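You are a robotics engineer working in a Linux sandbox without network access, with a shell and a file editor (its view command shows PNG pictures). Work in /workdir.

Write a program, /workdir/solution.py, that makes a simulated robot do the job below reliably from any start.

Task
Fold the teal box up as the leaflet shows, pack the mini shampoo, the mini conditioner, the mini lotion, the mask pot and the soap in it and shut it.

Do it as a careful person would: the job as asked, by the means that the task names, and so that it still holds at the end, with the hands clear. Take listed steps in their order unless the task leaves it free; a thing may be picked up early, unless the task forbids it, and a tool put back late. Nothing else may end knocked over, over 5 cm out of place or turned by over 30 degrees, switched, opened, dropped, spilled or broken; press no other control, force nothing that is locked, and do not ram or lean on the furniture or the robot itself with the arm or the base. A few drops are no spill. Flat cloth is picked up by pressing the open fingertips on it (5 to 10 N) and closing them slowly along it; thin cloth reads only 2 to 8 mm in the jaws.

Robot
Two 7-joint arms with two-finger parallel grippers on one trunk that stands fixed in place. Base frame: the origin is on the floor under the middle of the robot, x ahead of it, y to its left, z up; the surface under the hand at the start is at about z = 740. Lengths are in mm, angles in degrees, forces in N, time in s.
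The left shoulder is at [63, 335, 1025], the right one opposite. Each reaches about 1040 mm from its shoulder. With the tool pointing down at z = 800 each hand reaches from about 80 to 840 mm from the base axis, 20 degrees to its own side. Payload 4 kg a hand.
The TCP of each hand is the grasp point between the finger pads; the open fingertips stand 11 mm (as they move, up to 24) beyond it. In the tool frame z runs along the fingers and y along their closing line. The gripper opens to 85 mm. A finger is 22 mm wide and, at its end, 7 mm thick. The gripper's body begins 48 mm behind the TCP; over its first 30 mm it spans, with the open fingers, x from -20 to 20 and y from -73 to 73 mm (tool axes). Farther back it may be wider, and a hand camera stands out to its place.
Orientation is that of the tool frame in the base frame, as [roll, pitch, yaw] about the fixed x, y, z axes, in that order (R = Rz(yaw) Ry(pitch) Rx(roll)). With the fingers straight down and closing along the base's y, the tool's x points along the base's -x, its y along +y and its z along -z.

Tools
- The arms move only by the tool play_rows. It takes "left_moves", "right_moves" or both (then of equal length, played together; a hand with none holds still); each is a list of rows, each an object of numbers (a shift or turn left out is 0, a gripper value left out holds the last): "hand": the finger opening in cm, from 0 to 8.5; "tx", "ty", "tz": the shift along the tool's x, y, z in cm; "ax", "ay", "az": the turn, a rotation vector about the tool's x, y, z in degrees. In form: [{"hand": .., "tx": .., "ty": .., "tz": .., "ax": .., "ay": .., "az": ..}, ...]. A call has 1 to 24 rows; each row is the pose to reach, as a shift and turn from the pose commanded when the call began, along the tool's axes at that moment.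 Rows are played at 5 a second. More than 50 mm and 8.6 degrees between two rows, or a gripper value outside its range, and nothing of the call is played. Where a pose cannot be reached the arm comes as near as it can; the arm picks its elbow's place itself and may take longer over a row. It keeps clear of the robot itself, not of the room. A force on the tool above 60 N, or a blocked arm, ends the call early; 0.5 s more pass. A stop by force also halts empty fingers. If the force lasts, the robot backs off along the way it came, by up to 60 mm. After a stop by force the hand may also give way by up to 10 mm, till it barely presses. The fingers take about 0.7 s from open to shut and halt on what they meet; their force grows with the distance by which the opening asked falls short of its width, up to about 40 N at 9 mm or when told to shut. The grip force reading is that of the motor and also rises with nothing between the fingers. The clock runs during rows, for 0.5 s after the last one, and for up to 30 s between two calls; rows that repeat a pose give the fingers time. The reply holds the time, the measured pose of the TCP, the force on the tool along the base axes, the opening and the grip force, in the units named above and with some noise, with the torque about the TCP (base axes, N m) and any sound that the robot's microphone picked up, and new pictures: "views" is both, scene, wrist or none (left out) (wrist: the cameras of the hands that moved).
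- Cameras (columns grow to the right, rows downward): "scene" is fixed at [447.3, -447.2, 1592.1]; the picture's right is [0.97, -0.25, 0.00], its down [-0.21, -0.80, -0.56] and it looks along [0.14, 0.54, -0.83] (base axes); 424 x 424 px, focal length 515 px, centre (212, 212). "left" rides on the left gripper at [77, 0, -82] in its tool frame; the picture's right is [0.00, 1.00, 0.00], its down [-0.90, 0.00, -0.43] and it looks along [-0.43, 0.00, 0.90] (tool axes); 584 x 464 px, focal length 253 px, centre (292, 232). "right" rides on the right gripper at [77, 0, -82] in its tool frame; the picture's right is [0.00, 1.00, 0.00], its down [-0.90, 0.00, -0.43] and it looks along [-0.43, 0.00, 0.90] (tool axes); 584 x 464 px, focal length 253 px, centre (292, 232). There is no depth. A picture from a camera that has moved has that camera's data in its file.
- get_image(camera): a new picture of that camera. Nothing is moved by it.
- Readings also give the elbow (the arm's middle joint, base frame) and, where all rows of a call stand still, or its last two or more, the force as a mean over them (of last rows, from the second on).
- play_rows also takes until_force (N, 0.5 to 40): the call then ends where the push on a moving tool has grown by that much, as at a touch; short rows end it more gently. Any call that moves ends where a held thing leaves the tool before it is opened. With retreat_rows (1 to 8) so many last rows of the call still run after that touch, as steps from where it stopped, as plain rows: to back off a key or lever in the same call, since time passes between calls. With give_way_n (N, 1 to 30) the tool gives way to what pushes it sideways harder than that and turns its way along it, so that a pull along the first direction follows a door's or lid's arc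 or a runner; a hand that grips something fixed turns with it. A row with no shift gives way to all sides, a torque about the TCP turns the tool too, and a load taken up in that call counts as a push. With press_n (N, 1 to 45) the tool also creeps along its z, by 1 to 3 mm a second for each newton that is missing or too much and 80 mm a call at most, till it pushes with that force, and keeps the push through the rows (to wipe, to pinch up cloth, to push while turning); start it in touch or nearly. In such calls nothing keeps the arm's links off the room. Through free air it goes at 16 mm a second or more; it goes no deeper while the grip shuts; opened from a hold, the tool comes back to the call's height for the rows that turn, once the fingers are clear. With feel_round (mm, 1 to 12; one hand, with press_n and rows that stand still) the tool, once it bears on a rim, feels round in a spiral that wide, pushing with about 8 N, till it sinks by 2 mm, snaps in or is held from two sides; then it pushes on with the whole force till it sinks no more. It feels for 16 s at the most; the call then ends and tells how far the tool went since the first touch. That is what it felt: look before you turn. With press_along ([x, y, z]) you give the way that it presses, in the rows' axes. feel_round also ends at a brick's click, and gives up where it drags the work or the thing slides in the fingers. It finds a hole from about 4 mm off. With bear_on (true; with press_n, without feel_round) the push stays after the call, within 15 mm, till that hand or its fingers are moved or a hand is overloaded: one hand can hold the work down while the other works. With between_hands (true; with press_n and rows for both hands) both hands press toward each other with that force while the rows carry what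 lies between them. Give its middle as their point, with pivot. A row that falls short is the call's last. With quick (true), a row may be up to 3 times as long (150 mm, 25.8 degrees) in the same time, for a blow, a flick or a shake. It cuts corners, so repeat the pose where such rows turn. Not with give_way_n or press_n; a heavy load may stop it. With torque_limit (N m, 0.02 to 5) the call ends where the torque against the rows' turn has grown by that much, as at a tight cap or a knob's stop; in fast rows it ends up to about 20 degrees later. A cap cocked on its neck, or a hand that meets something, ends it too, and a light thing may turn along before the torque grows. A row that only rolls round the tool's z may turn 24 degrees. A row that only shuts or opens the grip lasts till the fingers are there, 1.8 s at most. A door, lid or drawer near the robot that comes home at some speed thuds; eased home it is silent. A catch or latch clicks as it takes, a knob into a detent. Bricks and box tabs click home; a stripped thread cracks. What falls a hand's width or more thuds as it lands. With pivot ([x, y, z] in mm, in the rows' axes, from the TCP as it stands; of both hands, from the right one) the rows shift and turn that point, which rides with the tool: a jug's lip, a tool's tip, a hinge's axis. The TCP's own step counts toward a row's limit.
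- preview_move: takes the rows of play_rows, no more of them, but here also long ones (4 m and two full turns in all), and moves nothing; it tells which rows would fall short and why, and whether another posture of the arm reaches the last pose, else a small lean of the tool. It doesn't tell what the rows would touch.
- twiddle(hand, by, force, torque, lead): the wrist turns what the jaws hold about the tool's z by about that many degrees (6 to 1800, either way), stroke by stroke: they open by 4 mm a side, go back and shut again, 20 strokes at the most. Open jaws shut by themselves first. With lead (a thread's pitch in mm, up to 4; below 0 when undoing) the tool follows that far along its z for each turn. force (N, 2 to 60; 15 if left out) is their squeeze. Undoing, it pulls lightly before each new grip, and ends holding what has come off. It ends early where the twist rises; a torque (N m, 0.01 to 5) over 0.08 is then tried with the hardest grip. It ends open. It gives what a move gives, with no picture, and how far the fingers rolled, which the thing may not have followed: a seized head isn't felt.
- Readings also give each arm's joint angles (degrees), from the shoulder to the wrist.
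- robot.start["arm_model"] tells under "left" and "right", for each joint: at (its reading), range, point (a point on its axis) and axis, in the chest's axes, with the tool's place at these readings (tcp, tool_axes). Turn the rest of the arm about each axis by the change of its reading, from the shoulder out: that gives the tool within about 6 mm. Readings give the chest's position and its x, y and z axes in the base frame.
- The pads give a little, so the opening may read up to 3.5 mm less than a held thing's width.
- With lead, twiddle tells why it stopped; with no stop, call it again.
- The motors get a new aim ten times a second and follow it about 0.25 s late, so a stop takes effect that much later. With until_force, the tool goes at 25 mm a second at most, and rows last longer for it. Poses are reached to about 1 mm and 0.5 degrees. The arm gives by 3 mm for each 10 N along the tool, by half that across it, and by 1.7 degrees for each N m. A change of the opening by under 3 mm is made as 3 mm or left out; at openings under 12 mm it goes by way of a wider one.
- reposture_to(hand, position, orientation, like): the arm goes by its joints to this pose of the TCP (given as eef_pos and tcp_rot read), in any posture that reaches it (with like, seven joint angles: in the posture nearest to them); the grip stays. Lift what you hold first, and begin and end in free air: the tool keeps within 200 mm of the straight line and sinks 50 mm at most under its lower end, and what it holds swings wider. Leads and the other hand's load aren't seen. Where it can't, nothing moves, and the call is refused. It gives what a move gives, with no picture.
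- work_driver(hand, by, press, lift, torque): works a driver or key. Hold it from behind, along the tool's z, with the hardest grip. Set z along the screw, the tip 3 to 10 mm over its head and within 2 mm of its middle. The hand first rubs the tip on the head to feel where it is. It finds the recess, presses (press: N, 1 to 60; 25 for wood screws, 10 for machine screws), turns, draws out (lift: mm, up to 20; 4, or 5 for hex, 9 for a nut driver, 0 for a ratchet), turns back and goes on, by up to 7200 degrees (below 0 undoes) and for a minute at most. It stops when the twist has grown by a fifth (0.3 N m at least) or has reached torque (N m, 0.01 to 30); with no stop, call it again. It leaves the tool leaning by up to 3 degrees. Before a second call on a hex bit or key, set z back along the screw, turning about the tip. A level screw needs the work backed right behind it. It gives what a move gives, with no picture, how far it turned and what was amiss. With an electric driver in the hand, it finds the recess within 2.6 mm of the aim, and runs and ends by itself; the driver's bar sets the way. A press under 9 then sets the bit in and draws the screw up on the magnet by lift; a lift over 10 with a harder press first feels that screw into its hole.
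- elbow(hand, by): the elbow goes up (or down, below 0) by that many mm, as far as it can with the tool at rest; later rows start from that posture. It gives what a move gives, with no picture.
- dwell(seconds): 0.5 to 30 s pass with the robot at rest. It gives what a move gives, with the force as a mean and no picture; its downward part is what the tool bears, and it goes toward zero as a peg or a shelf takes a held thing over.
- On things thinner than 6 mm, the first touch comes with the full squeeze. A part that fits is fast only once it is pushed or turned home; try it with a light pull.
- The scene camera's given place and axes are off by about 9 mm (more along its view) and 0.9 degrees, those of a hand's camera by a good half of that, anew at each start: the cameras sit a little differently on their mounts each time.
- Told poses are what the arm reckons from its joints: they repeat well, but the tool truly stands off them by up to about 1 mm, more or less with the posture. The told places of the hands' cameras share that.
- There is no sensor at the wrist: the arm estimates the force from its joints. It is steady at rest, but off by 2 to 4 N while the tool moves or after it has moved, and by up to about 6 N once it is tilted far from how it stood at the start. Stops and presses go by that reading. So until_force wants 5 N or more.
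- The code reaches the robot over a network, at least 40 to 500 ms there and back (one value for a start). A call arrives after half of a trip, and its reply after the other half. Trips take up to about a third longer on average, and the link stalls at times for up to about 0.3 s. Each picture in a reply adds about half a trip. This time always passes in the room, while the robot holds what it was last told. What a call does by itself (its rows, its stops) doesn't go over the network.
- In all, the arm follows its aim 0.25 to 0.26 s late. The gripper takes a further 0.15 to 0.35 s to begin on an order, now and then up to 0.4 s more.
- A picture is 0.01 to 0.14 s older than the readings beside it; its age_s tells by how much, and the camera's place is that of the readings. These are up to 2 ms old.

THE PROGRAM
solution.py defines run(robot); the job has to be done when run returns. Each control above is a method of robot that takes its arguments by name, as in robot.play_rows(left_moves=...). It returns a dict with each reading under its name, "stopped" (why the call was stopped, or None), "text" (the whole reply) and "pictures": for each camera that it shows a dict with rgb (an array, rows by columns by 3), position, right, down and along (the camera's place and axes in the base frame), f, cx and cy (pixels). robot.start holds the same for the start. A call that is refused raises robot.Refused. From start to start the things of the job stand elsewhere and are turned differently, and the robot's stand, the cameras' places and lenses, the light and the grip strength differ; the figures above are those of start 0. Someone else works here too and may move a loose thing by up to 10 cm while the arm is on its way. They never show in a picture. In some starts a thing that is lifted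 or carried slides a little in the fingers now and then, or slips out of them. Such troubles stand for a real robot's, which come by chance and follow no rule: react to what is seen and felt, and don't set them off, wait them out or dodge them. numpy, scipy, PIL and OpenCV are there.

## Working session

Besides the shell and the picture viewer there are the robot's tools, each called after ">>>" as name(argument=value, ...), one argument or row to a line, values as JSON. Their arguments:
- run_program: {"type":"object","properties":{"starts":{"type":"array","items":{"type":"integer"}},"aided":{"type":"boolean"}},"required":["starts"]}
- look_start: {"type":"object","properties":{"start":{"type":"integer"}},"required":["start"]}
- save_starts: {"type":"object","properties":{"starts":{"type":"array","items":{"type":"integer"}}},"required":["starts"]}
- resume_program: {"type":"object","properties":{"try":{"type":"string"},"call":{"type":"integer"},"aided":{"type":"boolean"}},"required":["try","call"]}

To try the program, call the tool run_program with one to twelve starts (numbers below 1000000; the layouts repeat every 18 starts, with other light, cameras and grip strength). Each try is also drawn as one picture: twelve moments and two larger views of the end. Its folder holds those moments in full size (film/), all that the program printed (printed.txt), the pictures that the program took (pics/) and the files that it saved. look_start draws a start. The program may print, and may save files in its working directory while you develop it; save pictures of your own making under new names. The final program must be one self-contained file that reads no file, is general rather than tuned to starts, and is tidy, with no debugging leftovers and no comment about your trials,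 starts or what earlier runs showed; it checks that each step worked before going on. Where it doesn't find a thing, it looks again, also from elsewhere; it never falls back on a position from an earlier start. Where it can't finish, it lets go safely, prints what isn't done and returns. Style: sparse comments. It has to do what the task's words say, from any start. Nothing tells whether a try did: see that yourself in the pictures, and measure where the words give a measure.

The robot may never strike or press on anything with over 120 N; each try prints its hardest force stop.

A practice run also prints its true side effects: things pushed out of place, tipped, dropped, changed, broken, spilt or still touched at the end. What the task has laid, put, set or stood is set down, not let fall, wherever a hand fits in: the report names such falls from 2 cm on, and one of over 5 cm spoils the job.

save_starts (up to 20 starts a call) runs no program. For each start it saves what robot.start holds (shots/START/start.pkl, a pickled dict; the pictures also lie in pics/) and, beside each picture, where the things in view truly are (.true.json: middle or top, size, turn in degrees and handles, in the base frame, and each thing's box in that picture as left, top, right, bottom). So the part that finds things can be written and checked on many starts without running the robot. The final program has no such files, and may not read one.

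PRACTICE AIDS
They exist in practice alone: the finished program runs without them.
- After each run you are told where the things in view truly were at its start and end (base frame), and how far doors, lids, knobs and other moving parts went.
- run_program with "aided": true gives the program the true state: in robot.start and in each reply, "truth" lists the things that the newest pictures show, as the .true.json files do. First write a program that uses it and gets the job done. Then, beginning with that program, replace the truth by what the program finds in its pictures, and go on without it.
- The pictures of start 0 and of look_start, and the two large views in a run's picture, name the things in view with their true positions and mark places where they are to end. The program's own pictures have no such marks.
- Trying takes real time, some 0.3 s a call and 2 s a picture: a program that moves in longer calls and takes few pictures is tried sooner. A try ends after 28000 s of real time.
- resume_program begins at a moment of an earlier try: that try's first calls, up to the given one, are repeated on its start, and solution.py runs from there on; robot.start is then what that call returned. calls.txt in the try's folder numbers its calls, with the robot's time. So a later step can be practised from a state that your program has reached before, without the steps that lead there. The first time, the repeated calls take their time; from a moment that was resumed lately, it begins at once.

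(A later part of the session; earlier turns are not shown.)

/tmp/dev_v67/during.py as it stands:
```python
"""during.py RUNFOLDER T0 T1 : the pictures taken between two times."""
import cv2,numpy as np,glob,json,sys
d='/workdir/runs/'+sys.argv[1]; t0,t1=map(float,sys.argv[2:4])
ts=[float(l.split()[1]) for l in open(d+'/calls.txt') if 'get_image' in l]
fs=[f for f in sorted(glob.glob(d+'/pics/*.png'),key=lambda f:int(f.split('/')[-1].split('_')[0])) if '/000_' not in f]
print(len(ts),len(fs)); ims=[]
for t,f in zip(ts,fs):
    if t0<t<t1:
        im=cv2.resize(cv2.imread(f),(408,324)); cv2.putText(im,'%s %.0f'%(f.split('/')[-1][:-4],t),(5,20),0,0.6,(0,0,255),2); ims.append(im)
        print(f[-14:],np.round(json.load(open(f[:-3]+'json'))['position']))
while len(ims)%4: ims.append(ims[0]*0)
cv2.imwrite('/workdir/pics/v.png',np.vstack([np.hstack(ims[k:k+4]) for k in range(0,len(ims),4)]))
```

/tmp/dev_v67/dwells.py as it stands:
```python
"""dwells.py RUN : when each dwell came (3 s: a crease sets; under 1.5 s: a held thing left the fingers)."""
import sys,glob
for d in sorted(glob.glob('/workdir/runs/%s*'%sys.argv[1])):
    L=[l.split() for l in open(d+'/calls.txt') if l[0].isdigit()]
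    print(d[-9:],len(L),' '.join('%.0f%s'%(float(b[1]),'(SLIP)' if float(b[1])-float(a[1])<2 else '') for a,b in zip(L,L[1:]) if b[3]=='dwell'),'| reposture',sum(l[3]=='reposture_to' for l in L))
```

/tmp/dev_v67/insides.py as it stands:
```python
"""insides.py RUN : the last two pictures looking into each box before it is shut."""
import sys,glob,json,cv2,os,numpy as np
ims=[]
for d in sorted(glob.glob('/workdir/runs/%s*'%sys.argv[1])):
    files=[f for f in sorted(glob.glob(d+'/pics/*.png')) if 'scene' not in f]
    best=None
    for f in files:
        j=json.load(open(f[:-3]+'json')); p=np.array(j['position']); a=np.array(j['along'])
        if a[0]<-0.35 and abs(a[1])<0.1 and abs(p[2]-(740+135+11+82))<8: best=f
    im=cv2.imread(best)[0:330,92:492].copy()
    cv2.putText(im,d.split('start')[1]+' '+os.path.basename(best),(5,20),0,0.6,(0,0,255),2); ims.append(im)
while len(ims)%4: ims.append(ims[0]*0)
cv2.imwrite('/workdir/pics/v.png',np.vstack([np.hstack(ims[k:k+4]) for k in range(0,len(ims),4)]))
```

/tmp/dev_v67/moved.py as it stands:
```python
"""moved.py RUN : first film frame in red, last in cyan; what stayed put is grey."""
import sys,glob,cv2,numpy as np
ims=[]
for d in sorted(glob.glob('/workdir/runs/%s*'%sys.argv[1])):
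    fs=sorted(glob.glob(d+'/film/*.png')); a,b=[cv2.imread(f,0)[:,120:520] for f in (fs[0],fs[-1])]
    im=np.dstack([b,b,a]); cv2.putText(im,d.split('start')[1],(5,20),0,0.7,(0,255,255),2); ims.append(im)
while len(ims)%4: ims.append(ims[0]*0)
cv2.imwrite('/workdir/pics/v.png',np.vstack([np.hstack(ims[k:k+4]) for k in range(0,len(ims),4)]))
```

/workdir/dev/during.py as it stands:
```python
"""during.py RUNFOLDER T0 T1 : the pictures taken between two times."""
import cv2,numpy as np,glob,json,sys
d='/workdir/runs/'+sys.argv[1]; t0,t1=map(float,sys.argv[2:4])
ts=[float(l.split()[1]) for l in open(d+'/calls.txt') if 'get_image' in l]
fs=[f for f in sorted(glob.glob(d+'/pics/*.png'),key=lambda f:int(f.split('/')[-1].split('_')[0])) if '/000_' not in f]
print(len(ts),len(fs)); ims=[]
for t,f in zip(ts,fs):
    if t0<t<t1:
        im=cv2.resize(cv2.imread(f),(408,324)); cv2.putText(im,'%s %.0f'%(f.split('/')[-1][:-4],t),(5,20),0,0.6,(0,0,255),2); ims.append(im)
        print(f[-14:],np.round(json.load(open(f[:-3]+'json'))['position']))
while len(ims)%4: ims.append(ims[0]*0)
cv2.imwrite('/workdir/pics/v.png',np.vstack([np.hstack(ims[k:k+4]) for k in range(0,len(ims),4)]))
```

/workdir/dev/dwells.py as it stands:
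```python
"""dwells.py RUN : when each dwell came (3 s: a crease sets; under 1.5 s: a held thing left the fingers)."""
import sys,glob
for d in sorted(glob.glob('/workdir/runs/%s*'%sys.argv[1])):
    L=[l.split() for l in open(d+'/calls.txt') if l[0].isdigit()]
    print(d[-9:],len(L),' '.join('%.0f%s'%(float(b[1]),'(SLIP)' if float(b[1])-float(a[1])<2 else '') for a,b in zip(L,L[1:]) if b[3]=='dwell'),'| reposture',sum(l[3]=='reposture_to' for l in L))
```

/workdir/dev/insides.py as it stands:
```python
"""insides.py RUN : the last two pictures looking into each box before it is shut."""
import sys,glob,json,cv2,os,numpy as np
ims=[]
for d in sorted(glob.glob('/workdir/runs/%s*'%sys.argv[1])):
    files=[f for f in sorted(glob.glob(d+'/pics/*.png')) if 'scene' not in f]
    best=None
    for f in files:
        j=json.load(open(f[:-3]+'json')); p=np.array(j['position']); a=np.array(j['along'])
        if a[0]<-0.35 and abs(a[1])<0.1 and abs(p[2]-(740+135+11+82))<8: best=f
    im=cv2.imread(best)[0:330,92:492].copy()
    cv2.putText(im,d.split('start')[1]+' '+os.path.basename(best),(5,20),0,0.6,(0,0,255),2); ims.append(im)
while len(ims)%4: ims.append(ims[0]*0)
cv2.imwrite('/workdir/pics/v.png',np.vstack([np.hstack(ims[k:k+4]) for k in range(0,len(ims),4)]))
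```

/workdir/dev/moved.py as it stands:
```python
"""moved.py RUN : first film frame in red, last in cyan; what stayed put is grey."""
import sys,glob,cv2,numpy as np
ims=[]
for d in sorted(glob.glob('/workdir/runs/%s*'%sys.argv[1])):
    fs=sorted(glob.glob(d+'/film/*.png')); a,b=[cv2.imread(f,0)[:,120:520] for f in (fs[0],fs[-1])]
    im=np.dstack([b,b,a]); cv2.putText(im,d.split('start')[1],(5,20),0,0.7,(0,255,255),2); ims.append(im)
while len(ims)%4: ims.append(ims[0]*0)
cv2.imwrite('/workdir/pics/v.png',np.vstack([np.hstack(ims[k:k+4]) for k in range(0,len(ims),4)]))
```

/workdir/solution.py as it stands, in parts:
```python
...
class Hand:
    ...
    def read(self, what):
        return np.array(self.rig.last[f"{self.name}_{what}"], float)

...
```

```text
truly, at the end (base frame, mm): teal box inside top [453.0, -82.0, 743.0], turned 0.0 degrees; teal box wall top middle [453.0, -157.0, 793.0], turned to 89.5 degrees (shut 90.0, open 0.0); teal box front wall middle [453.0, -161.0, 767.0], turned to 89.4 degrees (shut 90.0, open 0.0); teal box inner wall middle [453.0, -153.0, 768.0], turned to 89.7 degrees (shut 90.0, open 0.0); teal box lid flap middle [453.0, -149.0, 769.0], turned to 86.3 degrees (shut 90.0, open 0.0); teal box lid middle [453.0, -77.0, 791.0], turned to 93.4 degrees (shut 90.0, open 0.0); teal box left side middle [336.0, -84.0, 767.0], turned to 89.8 degrees (shut 90.0, open 0.0); teal box right lid wing middle [565.0, -80.0, 772.0], turned to 90.2 degrees (shut 90.0, open 0.0); teal box right side middle [569.0, -84.0, 767.0], turned to 89.4 degrees (shut 90.0, open 0.0); teal box back wall middle [453.0, -6.0, 767.0], turned to 87.6 degrees (shut 90.0, open 0.0); leaflet middle [819.0, 219.0, 873.0], turned -83.0 degrees
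truly, parts that move: teal box inner wall turns from 90 (shut) to 0 (open) degrees: -0 at the start, -0 to 137.7 on the way, 89.7 at the end; teal box wall top turns from 90 (shut) to 0 (open) degrees: -0 at the start, -0.2 to 92.1 on the way, 89.5 at the end; teal box front wall turns from 90 (shut) to 0 (open) degrees: -0 at the start, -0.2 to 90.6 on the way, 89.4 at the end; teal box right front ear turns from 90 (shut) to 0 (open) degrees: -0 at the start, -68.6 to 161.5 on the way, 89.6 at the end; teal box right lid wing turns from 90 (shut) to 0 (open) degrees: 0 at the start, 0 to 159.6 on the way, 90.2 at the end; teal box left front ear turns from 90 (shut) to 0 (open) degrees: -0 at the start, -69.4 to 161.4 on the way, 89.6 at the end; teal box lid flap turns from 90 (shut) to 0 (open) degrees: 0 at the start, 0 to 112.3 on the way, 86.3 at the end; teal box lid turns from 90 (shut) to 0 (open) degrees: 0 at the start, -0.1 to 93.4 on the way, 93.4 at the end
The box is folded, packed and shut.

start 143: the program ran to its end; ended at 945 s after 567 calls; force stops 0; side effects: none; picture: runs/069_start143/film.png
truly, at the start (base frame, mm): teal box middle [587.0, 17.0, 741.0], turned -166.0 degrees; mini shampoo middle [643.0, 267.0, 750.0], turned -81.0 degrees; teal box inside top [587.0, 15.0, 743.0], turned -166.0 degrees; mini conditioner middle [639.0, 374.0, 750.0], turned 163.0 degrees; mini lotion middle [602.0, -453.0, 750.0], turned -162.0 degrees; mask pot middle [546.0, 279.0, 751.0], turned 130.0 degrees; soap middle [446.0, -328.0, 750.0], turned 148.0 degrees; teal box right lid wing middle [508.0, -211.0, 741.0], turned to 0.0 degrees (shut 90.0, open 0.0); teal box right back ear middle [473.0, -116.0, 741.0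], turned to 0.0 degrees (shut 90.0, open 0.0); teal box back wall middle [611.0, -83.0, 741.0], turned to -0.0 degrees (shut 90.0, open 0.0); teal box lid middle [635.0, -177.0, 741.0], turned to 0.0 degrees (shut 90.0, open 0.0); teal box right side middle [449.0, -18.0, 741.0], turned to 0.0 degrees (shut 90.0, open 0.0); teal box lid flap middle [657.0, -266.0, 741.0], turned to 0.0 degrees (shut 90.0, open 0.0); teal box inner wall middle [548.0, 171.0, 741.0], turned to -0.0 degrees (shut 90.0, open 0.0); teal box wall top middle [555.0, 144.0, 741.0], turned to -0.0 degrees (shut 90.0, open 0.0); teal box front wall middle [562.0, 116.0, 741.0], turned to -0.0 degrees (shut 90.0, open 0.0)
truly, at the end (base frame, mm): teal box middle [511.0, 79.0, 741.0], turned -178.0 degrees; teal box inside top [511.0, 78.0, 743.0], turned -178.0 degrees; teal box wall top middle [509.0, 153.0, 793.0], turned to 88.5 degrees (shut 90.0, open 0.0); teal box front wall middle [509.0, 156.0, 767.0], turned to 89.4 degrees (shut 90.0, open 0.0); teal box lid flap middle [509.0, 145.0, 769.0], turned to 86.4 degrees (shut 90.0, open 0.0); teal box lid middle [511.0, 72.0, 791.0], turned to 93.3 degrees (shut 90.0, open 0.0); teal box right lid wing middle [400.0, 72.0, 772.0], turned to 91.9 degrees (shut 90.0, open 0.0); teal box right side middle [394.0, 76.0, 767.0], turned to 89.4 degrees (shut 90.0, open 0.0); teal box back wall middle [513.0, 2.0, 767.0], turned to 87.6 degrees (shut 90.0, open 0.0)
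truly, parts that move: teal box right lid wing turns from 90 (shut) to 0 (open) degrees: 0 at the start, -0.1 to 162.5 on the way, 91.9 at the end; teal box right back ear turns from 90 (shut) to 0 (open) degrees: 0 at the start, -72.3 to 155.4 on the way, 89.5 at the end; teal box back wall turns from 90 (shut) to 0 (open) degrees: -0 at the start, -1.2 to 90.5 on the way, 87.6 at the end; teal box lid turns from 90 (shut) to 0 (open) degrees: 0 at the start, -0.4 to 93.3 on the way, 93.3 at the end; teal box right side turns from 90 (shut) to 0 (open) degrees: 0 at the start, -0.4 to 159.1 on the way, 89.4 at the end; teal box lid flap turns from 90 (shut) to 0 (open) degrees: 0 at the start, 0 to 112.9 on the way, 86.4 at the end; teal box inner wall turns from 90 (shut) to 0 (open) degrees: -0 at the start, -0 to 137 on the way, 90.7 at the end; teal box wall top turns from 90 (shut) to 0 (open) degrees: -0 at the start, -0.2 to 90.1 on the way, 88.5 at the end
The box is folded, packed and shut.

start 144: the program ran to its end; ended at 926 s after 569 calls; force stops 0; side effects: none; picture: runs/069_start144/film.png
truly, at the start (base frame, mm): teal box middle [552.0, 200.0, 741.0], turned -173.0 degrees; mini shampoo middle [619.0, 455.0, 750.0], turned 78.0 degrees; teal box inside top [552.0, 198.0, 743.0], turned -173.0 degrees; mini conditioner middle [503.0, 464.0, 750.0], turned -15.0 degrees; mini lotion middle [685.0, -203.0, 750.0], turned -99.0 degrees; mask pot middle [412.0, 461.0, 751.0], turned 54.0 degrees; soap middle [554.0, -186.0, 750.0], turned -64.0 degrees; teal box right lid wing middle [446.0, -17.0, 741.0], turned to 0.0 degrees (shut 90.0, open 0.0); teal box lid middle [576.0, 2.0, 741.0], turned to 0.0 degrees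 (shut 90.0, open 0.0); teal box right back ear middle [423.0, 82.0, 741.0], turned to 0.0 degrees (shut 90.0, open 0.0); teal box lid flap middle [587.0, -90.0, 741.0], turned to 0.0 degrees (shut 90.0, open 0.0); teal box back wall middle [564.0, 99.0, 741.0], turned to -0.0 degrees (shut 90.0, open 0.0); teal box right side middle [411.0, 183.0, 741.0], turned to 0.0 degrees (shut 90.0, open 0.0); teal box inner wall middle [532.0, 358.0, 741.0], turned to -0.0 degrees (shut 90.0, open 0.0); teal box left lid wing middle [707.0, 15.0, 741.0], turned to 0.0 degrees (shut 90.0, open 0.0); teal box wall top middle [536.0, 330.0, 741.0], turned to -0.0 degrees (shut 90.0, open 0.0)
truly, at the end (base frame, mm): teal box inside top [460.0, 70.0, 743.0], turned 179.0 degrees; teal box wall top middle [461.0, 146.0, 793.0], turned to 88.9 degrees (shut 90.0, open 0.0); teal box front wall middle [461.0, 149.0, 767.0], turned to 89.4 degrees (shut 90.0, open 0.0); teal box inner wall middle [461.0, 142.0, 768.0], turned to 90.3 degrees (shut 90.0, open 0.0); teal box lid flap middle [461.0, 137.0, 769.0], turned to 86.6 degrees (shut 90.0, open 0.0); teal box lid middle [460.0, 65.0, 792.0], turned to 93.1 degrees (shut 90.0, open 0.0); teal box right lid wing middle [348.0, 70.0, 772.0], turned to 91.1 degrees (shut 90.0, open 0.0); teal box right side middle [343.0, 74.0, 767.0], turned to 89.4 degrees (shut 90.0, open 0.0); teal box left lid wing middle [572.0, 66.0, 772.0], turned to 89.1 degrees (shut 90.0, open 0.0); teal box left side middle [577.0, 70.0, 767.0], turned to 89.4 degrees (shut 90.0, open 0.0); teal box back wall middle [459.0, -6.0, 767.0], turned to 87.6 degrees (shut 90.0, open 0.0)
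truly, parts that move: teal box right lid wing turns from 90 (shut) to 0 (open) degrees: 0 at the start, -0.1 to 161.3 on the way, 91.1 at the end; teal box lid turns from 90 (shut) to 0 (open) degrees: 0 at the start, -0.1 to 93.1 on the way, 93.1 at the end; teal box right back ear turns from 90 (shut) to 0 (open) degrees: 0 at the start, -71.9 to 155.7 on the way, 89.4 at the end; teal box lid flap turns from 90 (shut) to 0 (open) degrees: 0 at the start, -0.1 to 112.1 on the way, 86.6 at the end; teal box back wall turns from 90 (shut) to 0 (open) degrees: -0 at the start, -0.2 to 90.5 on the way, 87.6 at the end; teal box right side turns from 90 (shut) to 0 (open) degrees: 0 at the start, -0.3 to 159 on the way, 89.4 at the end; teal box inner wall turns from 90 (shut) to 0 (open) degrees: -0 at the start, -0 to 136.3 on the way, 90.3 at the end; teal box left lid wing turns from 90 (shut) to 0 (open) degrees: 0 at the start, 0 to 157.6 on the way, 89.1 at the end
The box is folded, packed and shut.

start 145: the program ran to its end; ended at 1052 s after 573 calls; force stops 0; side effects: none; picture: runs/069_start145/film.png
truly, at the start (base frame, mm): teal box middle [515.0, -22.0, 741.0], turned 178.0 degrees; mini shampoo middle [609.0, 354.0, 750.0], turned 163.0 degrees; teal box inside top [515.0, -23.0, 743.0], turned 178.0 degrees; mini conditioner middle [510.0, 297.0, 750.0], turned 169.0 degrees; mini lotion middle [466.0, -476.0, 750.0], turned -17.0 degrees; mask pot middle [331.0, 176.0, 751.0], turned 122.0 degrees; soap middle [395.0, -389.0, 750.0], turned -13.0 degrees; teal box inner wall middle [521.0, 138.0, 741.0], turned to -0.0 degrees (shut 90.0, open 0.0); teal box wall top middle [520.0, 110.0, 741.0], turned to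 -0.0 degrees (shut 90.0, open 0.0); teal box front wall middle [519.0, 81.0, 741.0], turned to -0.0 degrees (shut 90.0, open 0.0); teal box lid middle [507.0, -221.0, 741.0], turned to 0.0 degrees (shut 90.0, open 0.0); teal box right front ear middle [377.0, 87.0, 741.0], turned to -0.0 degrees (shut 90.0, open 0.0); teal box left front ear middle [661.0, 75.0, 741.0], turned to -0.0 degrees (shut 90.0, open 0.0); teal box lid flap middle [503.0, -313.0, 741.0], turned to 0.0 degrees (shut 90.0, open 0.0); teal box back wall middle [511.0, -124.0, 741.0], turned to -0.0 degrees (shut 90.0, open 0.0); teal box right lid wing middle [375.0, -219.0, 741.0], turned to 0.0 degrees (shut 90.0, open 0.0)
truly, at the end (base frame, mm): teal box inside top [460.0, 79.0, 743.0], turned 179.0 degrees; teal box wall top middle [461.0, 154.0, 793.0], turned to 89.7 degrees (shut 90.0, open 0.0); teal box front wall middle [461.0, 157.0, 767.0], turned to 89.4 degrees (shut 90.0, open 0.0); teal box inner wall middle [461.0, 150.0, 768.0], turned to 89.5 degrees (shut 90.0, open 0.0); teal box lid flap middle [461.0, 146.0, 768.0], turned to 86.2 degrees (shut 90.0, open 0.0); teal box lid middle [460.0, 73.0, 791.0], turned to 93.6 degrees (shut 90.0, open 0.0); teal box right side middle [343.0, 82.0, 767.0], turned to 90.2 degrees (shut 90.0, open 0.0); teal box left lid wing middle [572.0, 75.0, 771.0], turned to 89.2 degrees (shut 90.0, open 0.0); teal box left side middle [576.0, 79.0, 767.0], turned to 89.6 degrees (shut 90.0, open 0.0); teal box back wall middle [459.0, 3.0, 767.0], turned to 87.6 degrees (shut 90.0, open 0.0)
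truly, parts that move: teal box inner wall turns from 90 (shut) to 0 (open) degrees: -0 at the start, -0 to 138.3 on the way, 89.5 at the end; teal box wall top turns from 90 (shut) to 0 (open) degrees: -0 at the start, -0.1 to 91.8 on the way, 89.7 at the end; teal box front wall turns from 90 (shut) to 0 (open) degrees: -0 at the start, -0.2 to 90.6 on the way, 89.4 at the end; teal box lid turns from 90 (shut) to 0 (open) degrees: 0 at the start, -0.2 to 93.6 on the way, 93.6 at the end; teal box right front ear turns from 90 (shut) to 0 (open) degrees: -0 at the start, -71.2 to 163.7 on the way, 89.6 at the end; teal box left front ear turns from 90 (shut) to 0 (open) degrees: -0 at the start, -69.9 to 162.9 on the way, 89.6 at the end; teal box lid flap turns from 90 (shut) to 0 (open) degrees: 0 at the start, 0 to 115.5 on the way, 86.2 at the end; teal box back wall turns from 90 (shut) to 0 (open) degrees: -0 at the start, -0.5 to 90.5 on the way, 87.6 at the end
The box is folded, packed and shut.

start 146: the program ran to its end; ended at 938 s after 579 calls; force stops 0; side effects: none; picture: runs/069_start146/film.png
truly, at the start (base frame, mm): teal box middle [426.0, 101.0, 741.0], turned -177.0 degrees; mini shampoo middle [452.0, 327.0, 750.0], turned 76.0 degrees; teal box inside top [426.0, 99.0, 743.0], turned -177.0 degrees; mini conditioner middle [404.0, 433.0, 750.0], turned 88.0 degrees; mini lotion middle [520.0, -354.0, 750.0], turned -120.0 degrees; mask pot middle [585.0, 470.0, 751.0], turned 94.0 degrees; soap middle [369.0, -317.0, 750.0], turned -12.0 degrees; teal box left lid wing middle [569.0, -94.0, 741.0], turned to 0.0 degrees (shut 90.0, open 0.0); teal box lid middle [437.0, -98.0, 741.0], turned to 0.0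 degrees (shut 90.0, open 0.0); teal box left back ear middle [574.0, 7.0, 741.0], turned to 0.0 degrees (shut 90.0, open 0.0); teal box back wall middle [432.0, -1.0, 741.0], turned to -0.0 degrees (shut 90.0, open 0.0); teal box lid flap middle [443.0, -191.0, 741.0], turned to 0.0 degrees (shut 90.0, open 0.0); teal box left side middle [568.0, 109.0, 741.0], turned to 0.0 degrees (shut 90.0, open 0.0); teal box right lid wing middle [306.0, -109.0, 741.0], turned to 0.0 degrees (shut 90.0, open 0.0); leaflet middle [802.0, 59.0, 873.0], turned -79.0 degrees; teal box inner wall middle [417.0, 260.0, 741.0], turned to -0.0 degrees (shut 90.0, open 0.0)
truly, at the end (base frame, mm): teal box inside top [444.0, 88.0, 743.0], turned 180.0 degrees; teal box wall top middle [444.0, 163.0, 792.0], turned to 91.7 degrees (shut 90.0, open 0.0); teal box front wall middle [444.0, 167.0, 767.0], turned to 89.4 degrees (shut 90.0, open 0.0); teal box inner wall middle [444.0, 160.0, 767.0], turned to 87.6 degrees (shut 90.0, open 0.0); teal box lid flap middle [444.0, 155.0, 770.0], turned to 86.6 degrees (shut 90.0, open 0.0); teal box lid middle [444.0, 83.0, 792.0], turned to 93.1 degrees (shut 90.0, open 0.0); teal box right lid wing middle [332.0, 86.0, 772.0], turned to 90.4 degrees (shut 90.0, open 0.0); teal box right side middle [327.0, 91.0, 767.0], turned to 89.9 degrees (shut 90.0, open 0.0); teal box left lid wing middle [556.0, 85.0, 772.0], turned to 89.0 degrees (shut 90.0, open 0.0); teal box left side middle [560.0, 89.0, 767.0], turned to 90.2 degrees (shut 90.0, open 0.0); teal box back wall middle [443.0, 12.0, 767.0], turned to 87.6 degrees (shut 90.0, open 0.0)
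truly, parts that move: teal box left lid wing turns from 90 (shut) to 0 (open) degrees: 0 at the start, 0 to 157.5 on the way, 89 at the end; teal box lid turns from 90 (shut) to 0 (open) degrees: 0 at the start, -0.1 to 93.1 on the way, 93.1 at the end; teal box left back ear turns from 90 (shut) to 0 (open) degrees: 0 at the start, -73.7 to 155 on the way, 89.5 at the end; teal box back wall turns from 90 (shut) to 0 (open) degrees: -0 at the start, -0.2 to 90.5 on the way, 87.6 at the end; teal box lid flap turns from 90 (shut) to 0 (open) degrees: 0 at the start, 0 to 112.3 on the way, 86.6 at the end; teal box left side turns from 90 (shut) to 0 (open) degrees: 0 at the start, 0 to 159.5 on the way, 90.2 at the end; teal box right lid wing turns from 90 (shut) to 0 (open) degrees: 0 at the start, 0 to 160.2 on the way, 90.4 at the end; teal box inner wall turns from 90 (shut) to 0 (open) degrees: -0 at the start, -0 to 139.4 on the way, 87.6 at the end
The box is folded, packed and shut.

start 147: the program ran to its end; ended at 924 s after 562 calls; force stops 0; side effects: none; picture: runs/069_start147/film.png
truly, at the start (base frame, mm): teal box middle [483.0, 66.0, 741.0], turned -176.0 degrees; mini shampoo middle [650.0, 284.0, 750.0], turned 154.0 degrees; teal box inside top [483.0, 64.0, 743.0], turned -176.0 degrees; mini conditioner middle [540.0, 395.0, 750.0], turned -102.0 degrees; mini lotion middle [620.0, -359.0, 750.0], turned 45.0 degrees; mask pot middle [379.0, 289.0, 751.0], turned 25.0 degrees; soap middle [410.0, -378.0, 750.0], turned -98.0 degrees; teal box lid middle [498.0, -133.0, 741.0], turned to 0.0 degrees (shut 90.0, open 0.0); teal box back wall middle [491.0, -36.0, 741.0], turned to -0.0 degrees (shut 90.0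, open 0.0); teal box left lid wing middle [630.0, -126.0, 741.0], turned to 0.0 degrees (shut 90.0, open 0.0); teal box lid flap middle [505.0, -225.0, 741.0], turned to 0.0 degrees (shut 90.0, open 0.0); teal box inner wall middle [471.0, 225.0, 741.0], turned to -0.0 degrees (shut 90.0, open 0.0); teal box wall top middle [473.0, 196.0, 741.0], turned to -0.0 degrees (shut 90.0, open 0.0); teal box front wall middle [475.0, 167.0, 741.0], turned to -0.0 degrees (shut 90.0, open 0.0); teal box left back ear middle [632.0, -25.0, 741.0], turned to 0.0 degrees (shut 90.0, open 0.0); teal box right lid wing middle [368.0, -146.0, 741.0], turned to 0.0 degrees (shut 90.0, open 0.0)
truly, at the end (base frame, mm): teal box inside top [454.0, 82.0, 743.0], turned -180.0 degrees; teal box wall top middle [453.0, 157.0, 793.0], turned to 90.1 degrees (shut 90.0, open 0.0); teal box front wall middle [453.0, 161.0, 767.0], turned to 89.4 degrees (shut 90.0, open 0.0); teal box lid flap middle [453.0, 149.0, 770.0], turned to 86.6 degrees (shut 90.0, open 0.0); teal box lid middle [454.0, 77.0, 792.0], turned to 93.1 degrees (shut 90.0, open 0.0); teal box right lid wing middle [342.0, 79.0, 772.0], turned to 91.2 degrees (shut 90.0, open 0.0); teal box right side middle [337.0, 83.0, 767.0], turned to 89.6 degrees (shut 90.0, open 0.0); teal box left lid wing middle [566.0, 80.0, 772.0], turned to 88.6 degrees (shut 90.0, open 0.0); teal box left side middle [570.0, 85.0, 767.0], turned to 89.9 degrees (shut 90.0, open 0.0); teal box back wall middle [454.0, 6.0, 767.0], turned to 87.6 degrees (shut 90.0, open 0.0)
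truly, parts that move: teal box lid turns from 90 (shut) to 0 (open) degrees: 0 at the start, -0.1 to 93.1 on the way, 93.1 at the end; teal box back wall turns from 90 (shut) to 0 (open) degrees: -0 at the start, -0.2 to 90.5 on the way, 87.6 at the end; teal box left lid wing turns from 90 (shut) to 0 (open) degrees: 0 at the start, 0 to 156.5 on the way, 88.6 at the end; teal box lid flap turns from 90 (shut) to 0 (open) degrees: 0 at the start, 0 to 121.3 on the way, 86.6 at the end; teal box inner wall turns from 90 (shut) to 0 (open) degrees: -0 at the start, -0 to 138.1 on the way, 89.1 at the end; teal box wall top turns from 90 (shut) to 0 (open) degrees: -0 at the start, -0.1 to 92.2 on the way, 90.1 at the end; teal box front wall turns from 90 (shut) to 0 (open) degrees: -0 at the start, -0.2 to 90.6 on the way, 89.4 at the end; teal box left back ear turns from 90 (shut) to 0 (open) degrees: 0 at the start, -73.5 to 153.9 on the way, 89.5 at the end
The box is folded, packed and shut.
```

```bash
cd /workdir/dev; python3 dwells.py 069; python3 moved.py 069; python3 -c "
import cv2
im=cv2.imread('/workdir/pics/v.png'); cv2.imwrite('/workdir/pics/a.png',cv2.resize(im,None,fx=.8,fy=.8,interpolation=cv2.INTER_AREA))"; python3 insides.py 069; python3 -c "
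import cv2
im=cv2.imread('/workdir/pics/v.png'); cv2.imwrite('/workdir/pics/v.png',cv2.resize(im,None,fx=.75,fy=.75,interpolation=cv2.INTER_AREA))"; grep -v "play_rows$\|get_image$\|dwell$\|reposture_to$" ../runs/069_start136/calls.txt | head
```

```text
_start136 560 174 217 251 271 305 326 362 395 511 553 591 629 656 943 961 | reposture 4
_start137 568 195 244 282 303 341 362 401 436 550 598 641 684 712 1004 1025 | reposture 4
_start138 569 186 230 267 291 328 349 391 426 544 589 633 673 700 876(SLIP) 994 1017 | reposture 4
_start139 562 171 217 234 276 296 334 354 394 428 556 602 646 688 716 996 1015 | reposture 4
_start140 581 159 202 236 257 292 313 350 385 503 544 583 623 648 921 943 | reposture 4
_start141 598 184 200 243 277 292 306 326 358 378 414 446 561 602 644 682 708 970 990 | reposture 4
_start142 562 196 243 279 302 339 360 401 436 570 618 661 703 734 1036 1061 | reposture 4
_start143 567 172 213 247 269 306 325 362 396 513 555 596 632 658 919 940 | reposture 4
_start144 569 171 211 226 259 280 314 333 369 400 507 547 585 624 651 902 921 | reposture 4
_start145 573 205 250 284 306 346 368 408 444 565 611 657 698 725 1022 1044 | reposture 4
_start146 579 177 218 235 267 287 321 340 376 408 518 557 593 628 654 915 933 | reposture 4
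_start147 562 144 186 201 234 253 286 305 341 372 480 522 562 599 623 898 918 | reposture 4
```

View /workdir/pics/v.png

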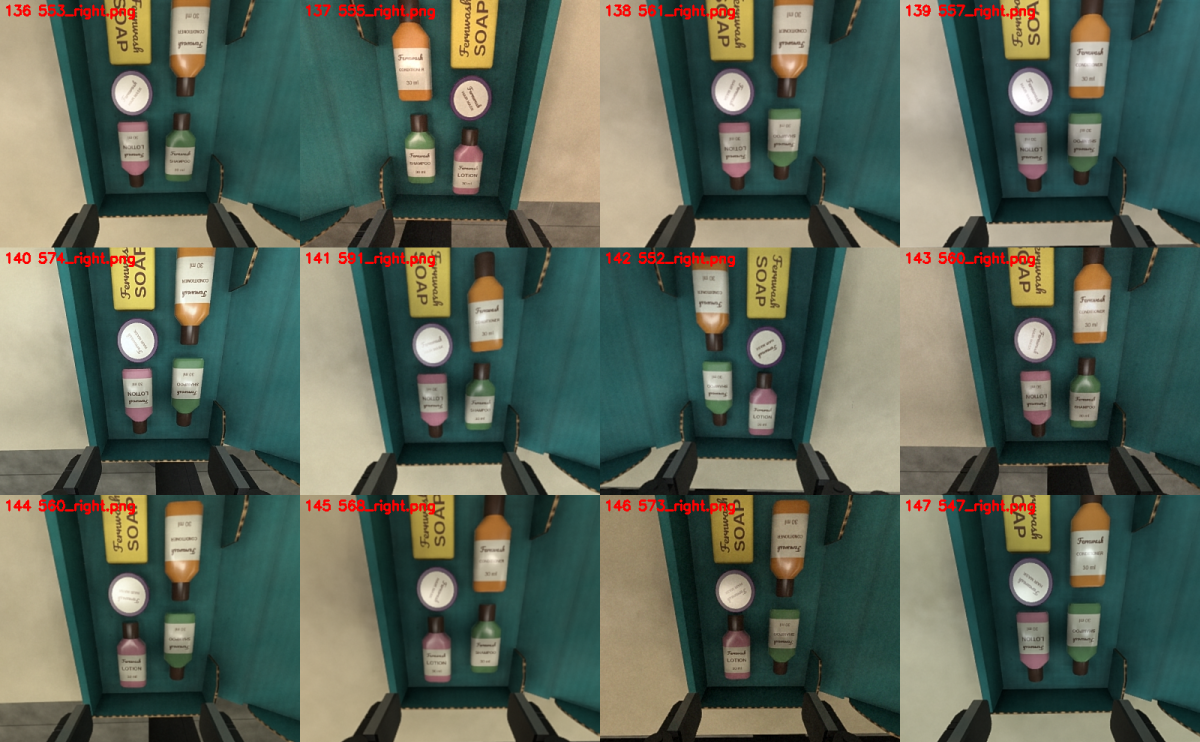

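View /workdir/pics/a.png

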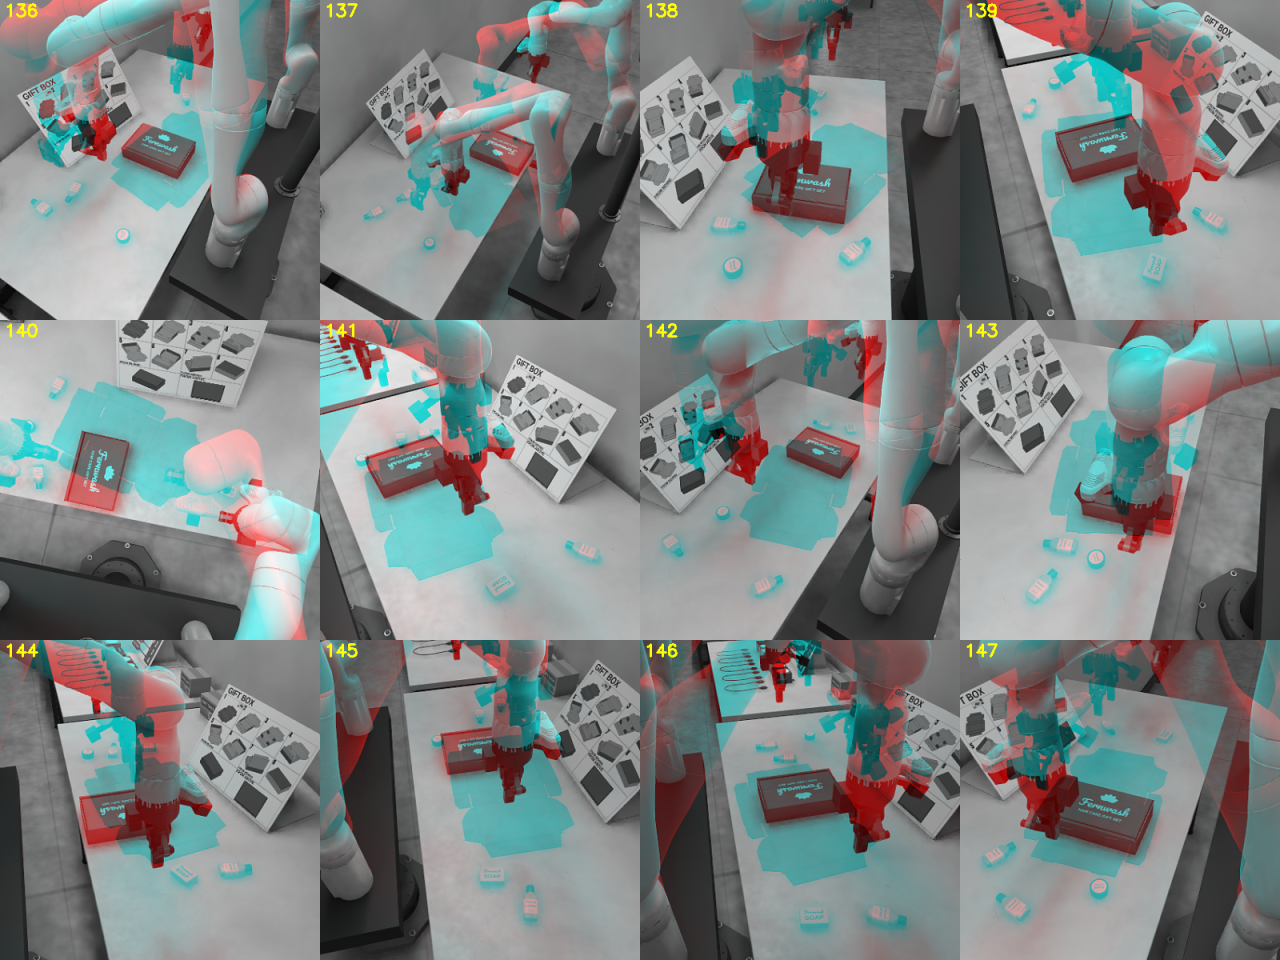

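```bash
cd /workdir/dev; python3 during.py 069_start138 858 905 >/dev/null; python3 -c "
import cv2
im=cv2.imread('/workdir/pics/v.png'); cv2.imwrite('/workdir/pics/v.png',cv2.resize(im,None,fx=.6,fy=.6,interpolation=cv2.INTER_AREA))"
cd /workdir; cmp solution.py runs/069_start147/solution.py && cmp solution.py runs/068_start124/solution.py && echo "same file as tested"; grep -n "open(\|pickle\|truth\|import os\|import sys" solution.py; grep -n "#" solution.py; grep -n "print(" solution.py
python3 - <<'EOF'
import ast,re
src=open('/workdir/solution.py').read(); t=ast.parse(src)
names=[n.name for n in ast.walk(t) if isinstance(n,(ast.FunctionDef,ast.ClassDef))]+[x.id for n in t.body if isinstance(n,ast.Assign) for x in ast.walk(n.targets[0]) if isinstance(x,ast.Name)]
print('unused:',[n for n in names if len(re.findall(r'\b%s\b'%n,src))<2 and not n.startswith('__')])
EOF
```

```text
same file as tested
790:# The fingertip's arc under a wall: degrees, push (N), extra height (mm).
794:# The fingers round the front wall: its angle, their height on it, their lean, their opening.
797:# A finger behind the lid: the back wall's angle, the lid's angle, its height on the lid, its lean.
802:# The fingers on the lid's corner: how far the lid stands open, the flap's angle, the place on the flap.
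1230:# Places in the box, toward the robot and toward the lid; nothing has to be carried over a thing already packed.
1611:        # The leaflet leans back, so where the lane is tight the camera clears it higher up.
642:def footprint(box):
652:        shape = patch.shape(footprint(box.but({"x": 0, "y": 0, "yaw": yaw})))
760:        ours = cv2.dilate(plan.shape(footprint(box) + [item.outline(16) for item in items if item.xy is not None]), disc(5))
1247:    return [outline for share in shares for outline in footprint(between(start, end, share))]
1642:            print(f"The {item.name} slipped into the box and stays where it fell.")
1765:            print(f"Stopped: {trouble}. Not done: {', '.join(what for _, what in steps[index:])}.")
1769:    print("The box is folded, packed and shut.")
unused: []
```

View /workdir/pics/v.png

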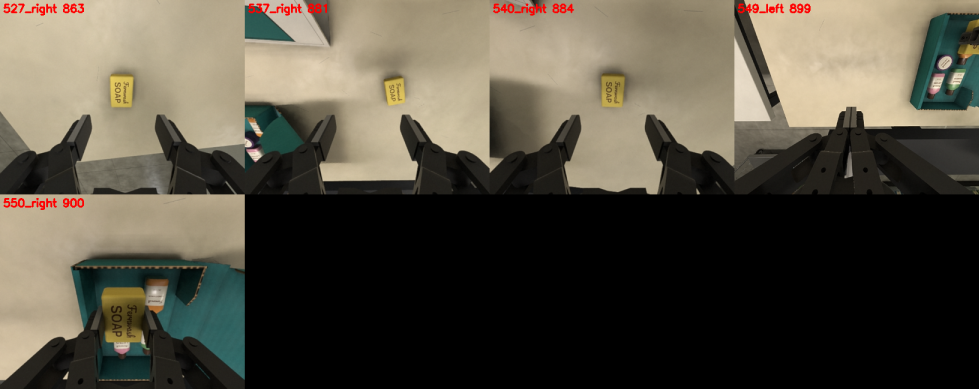

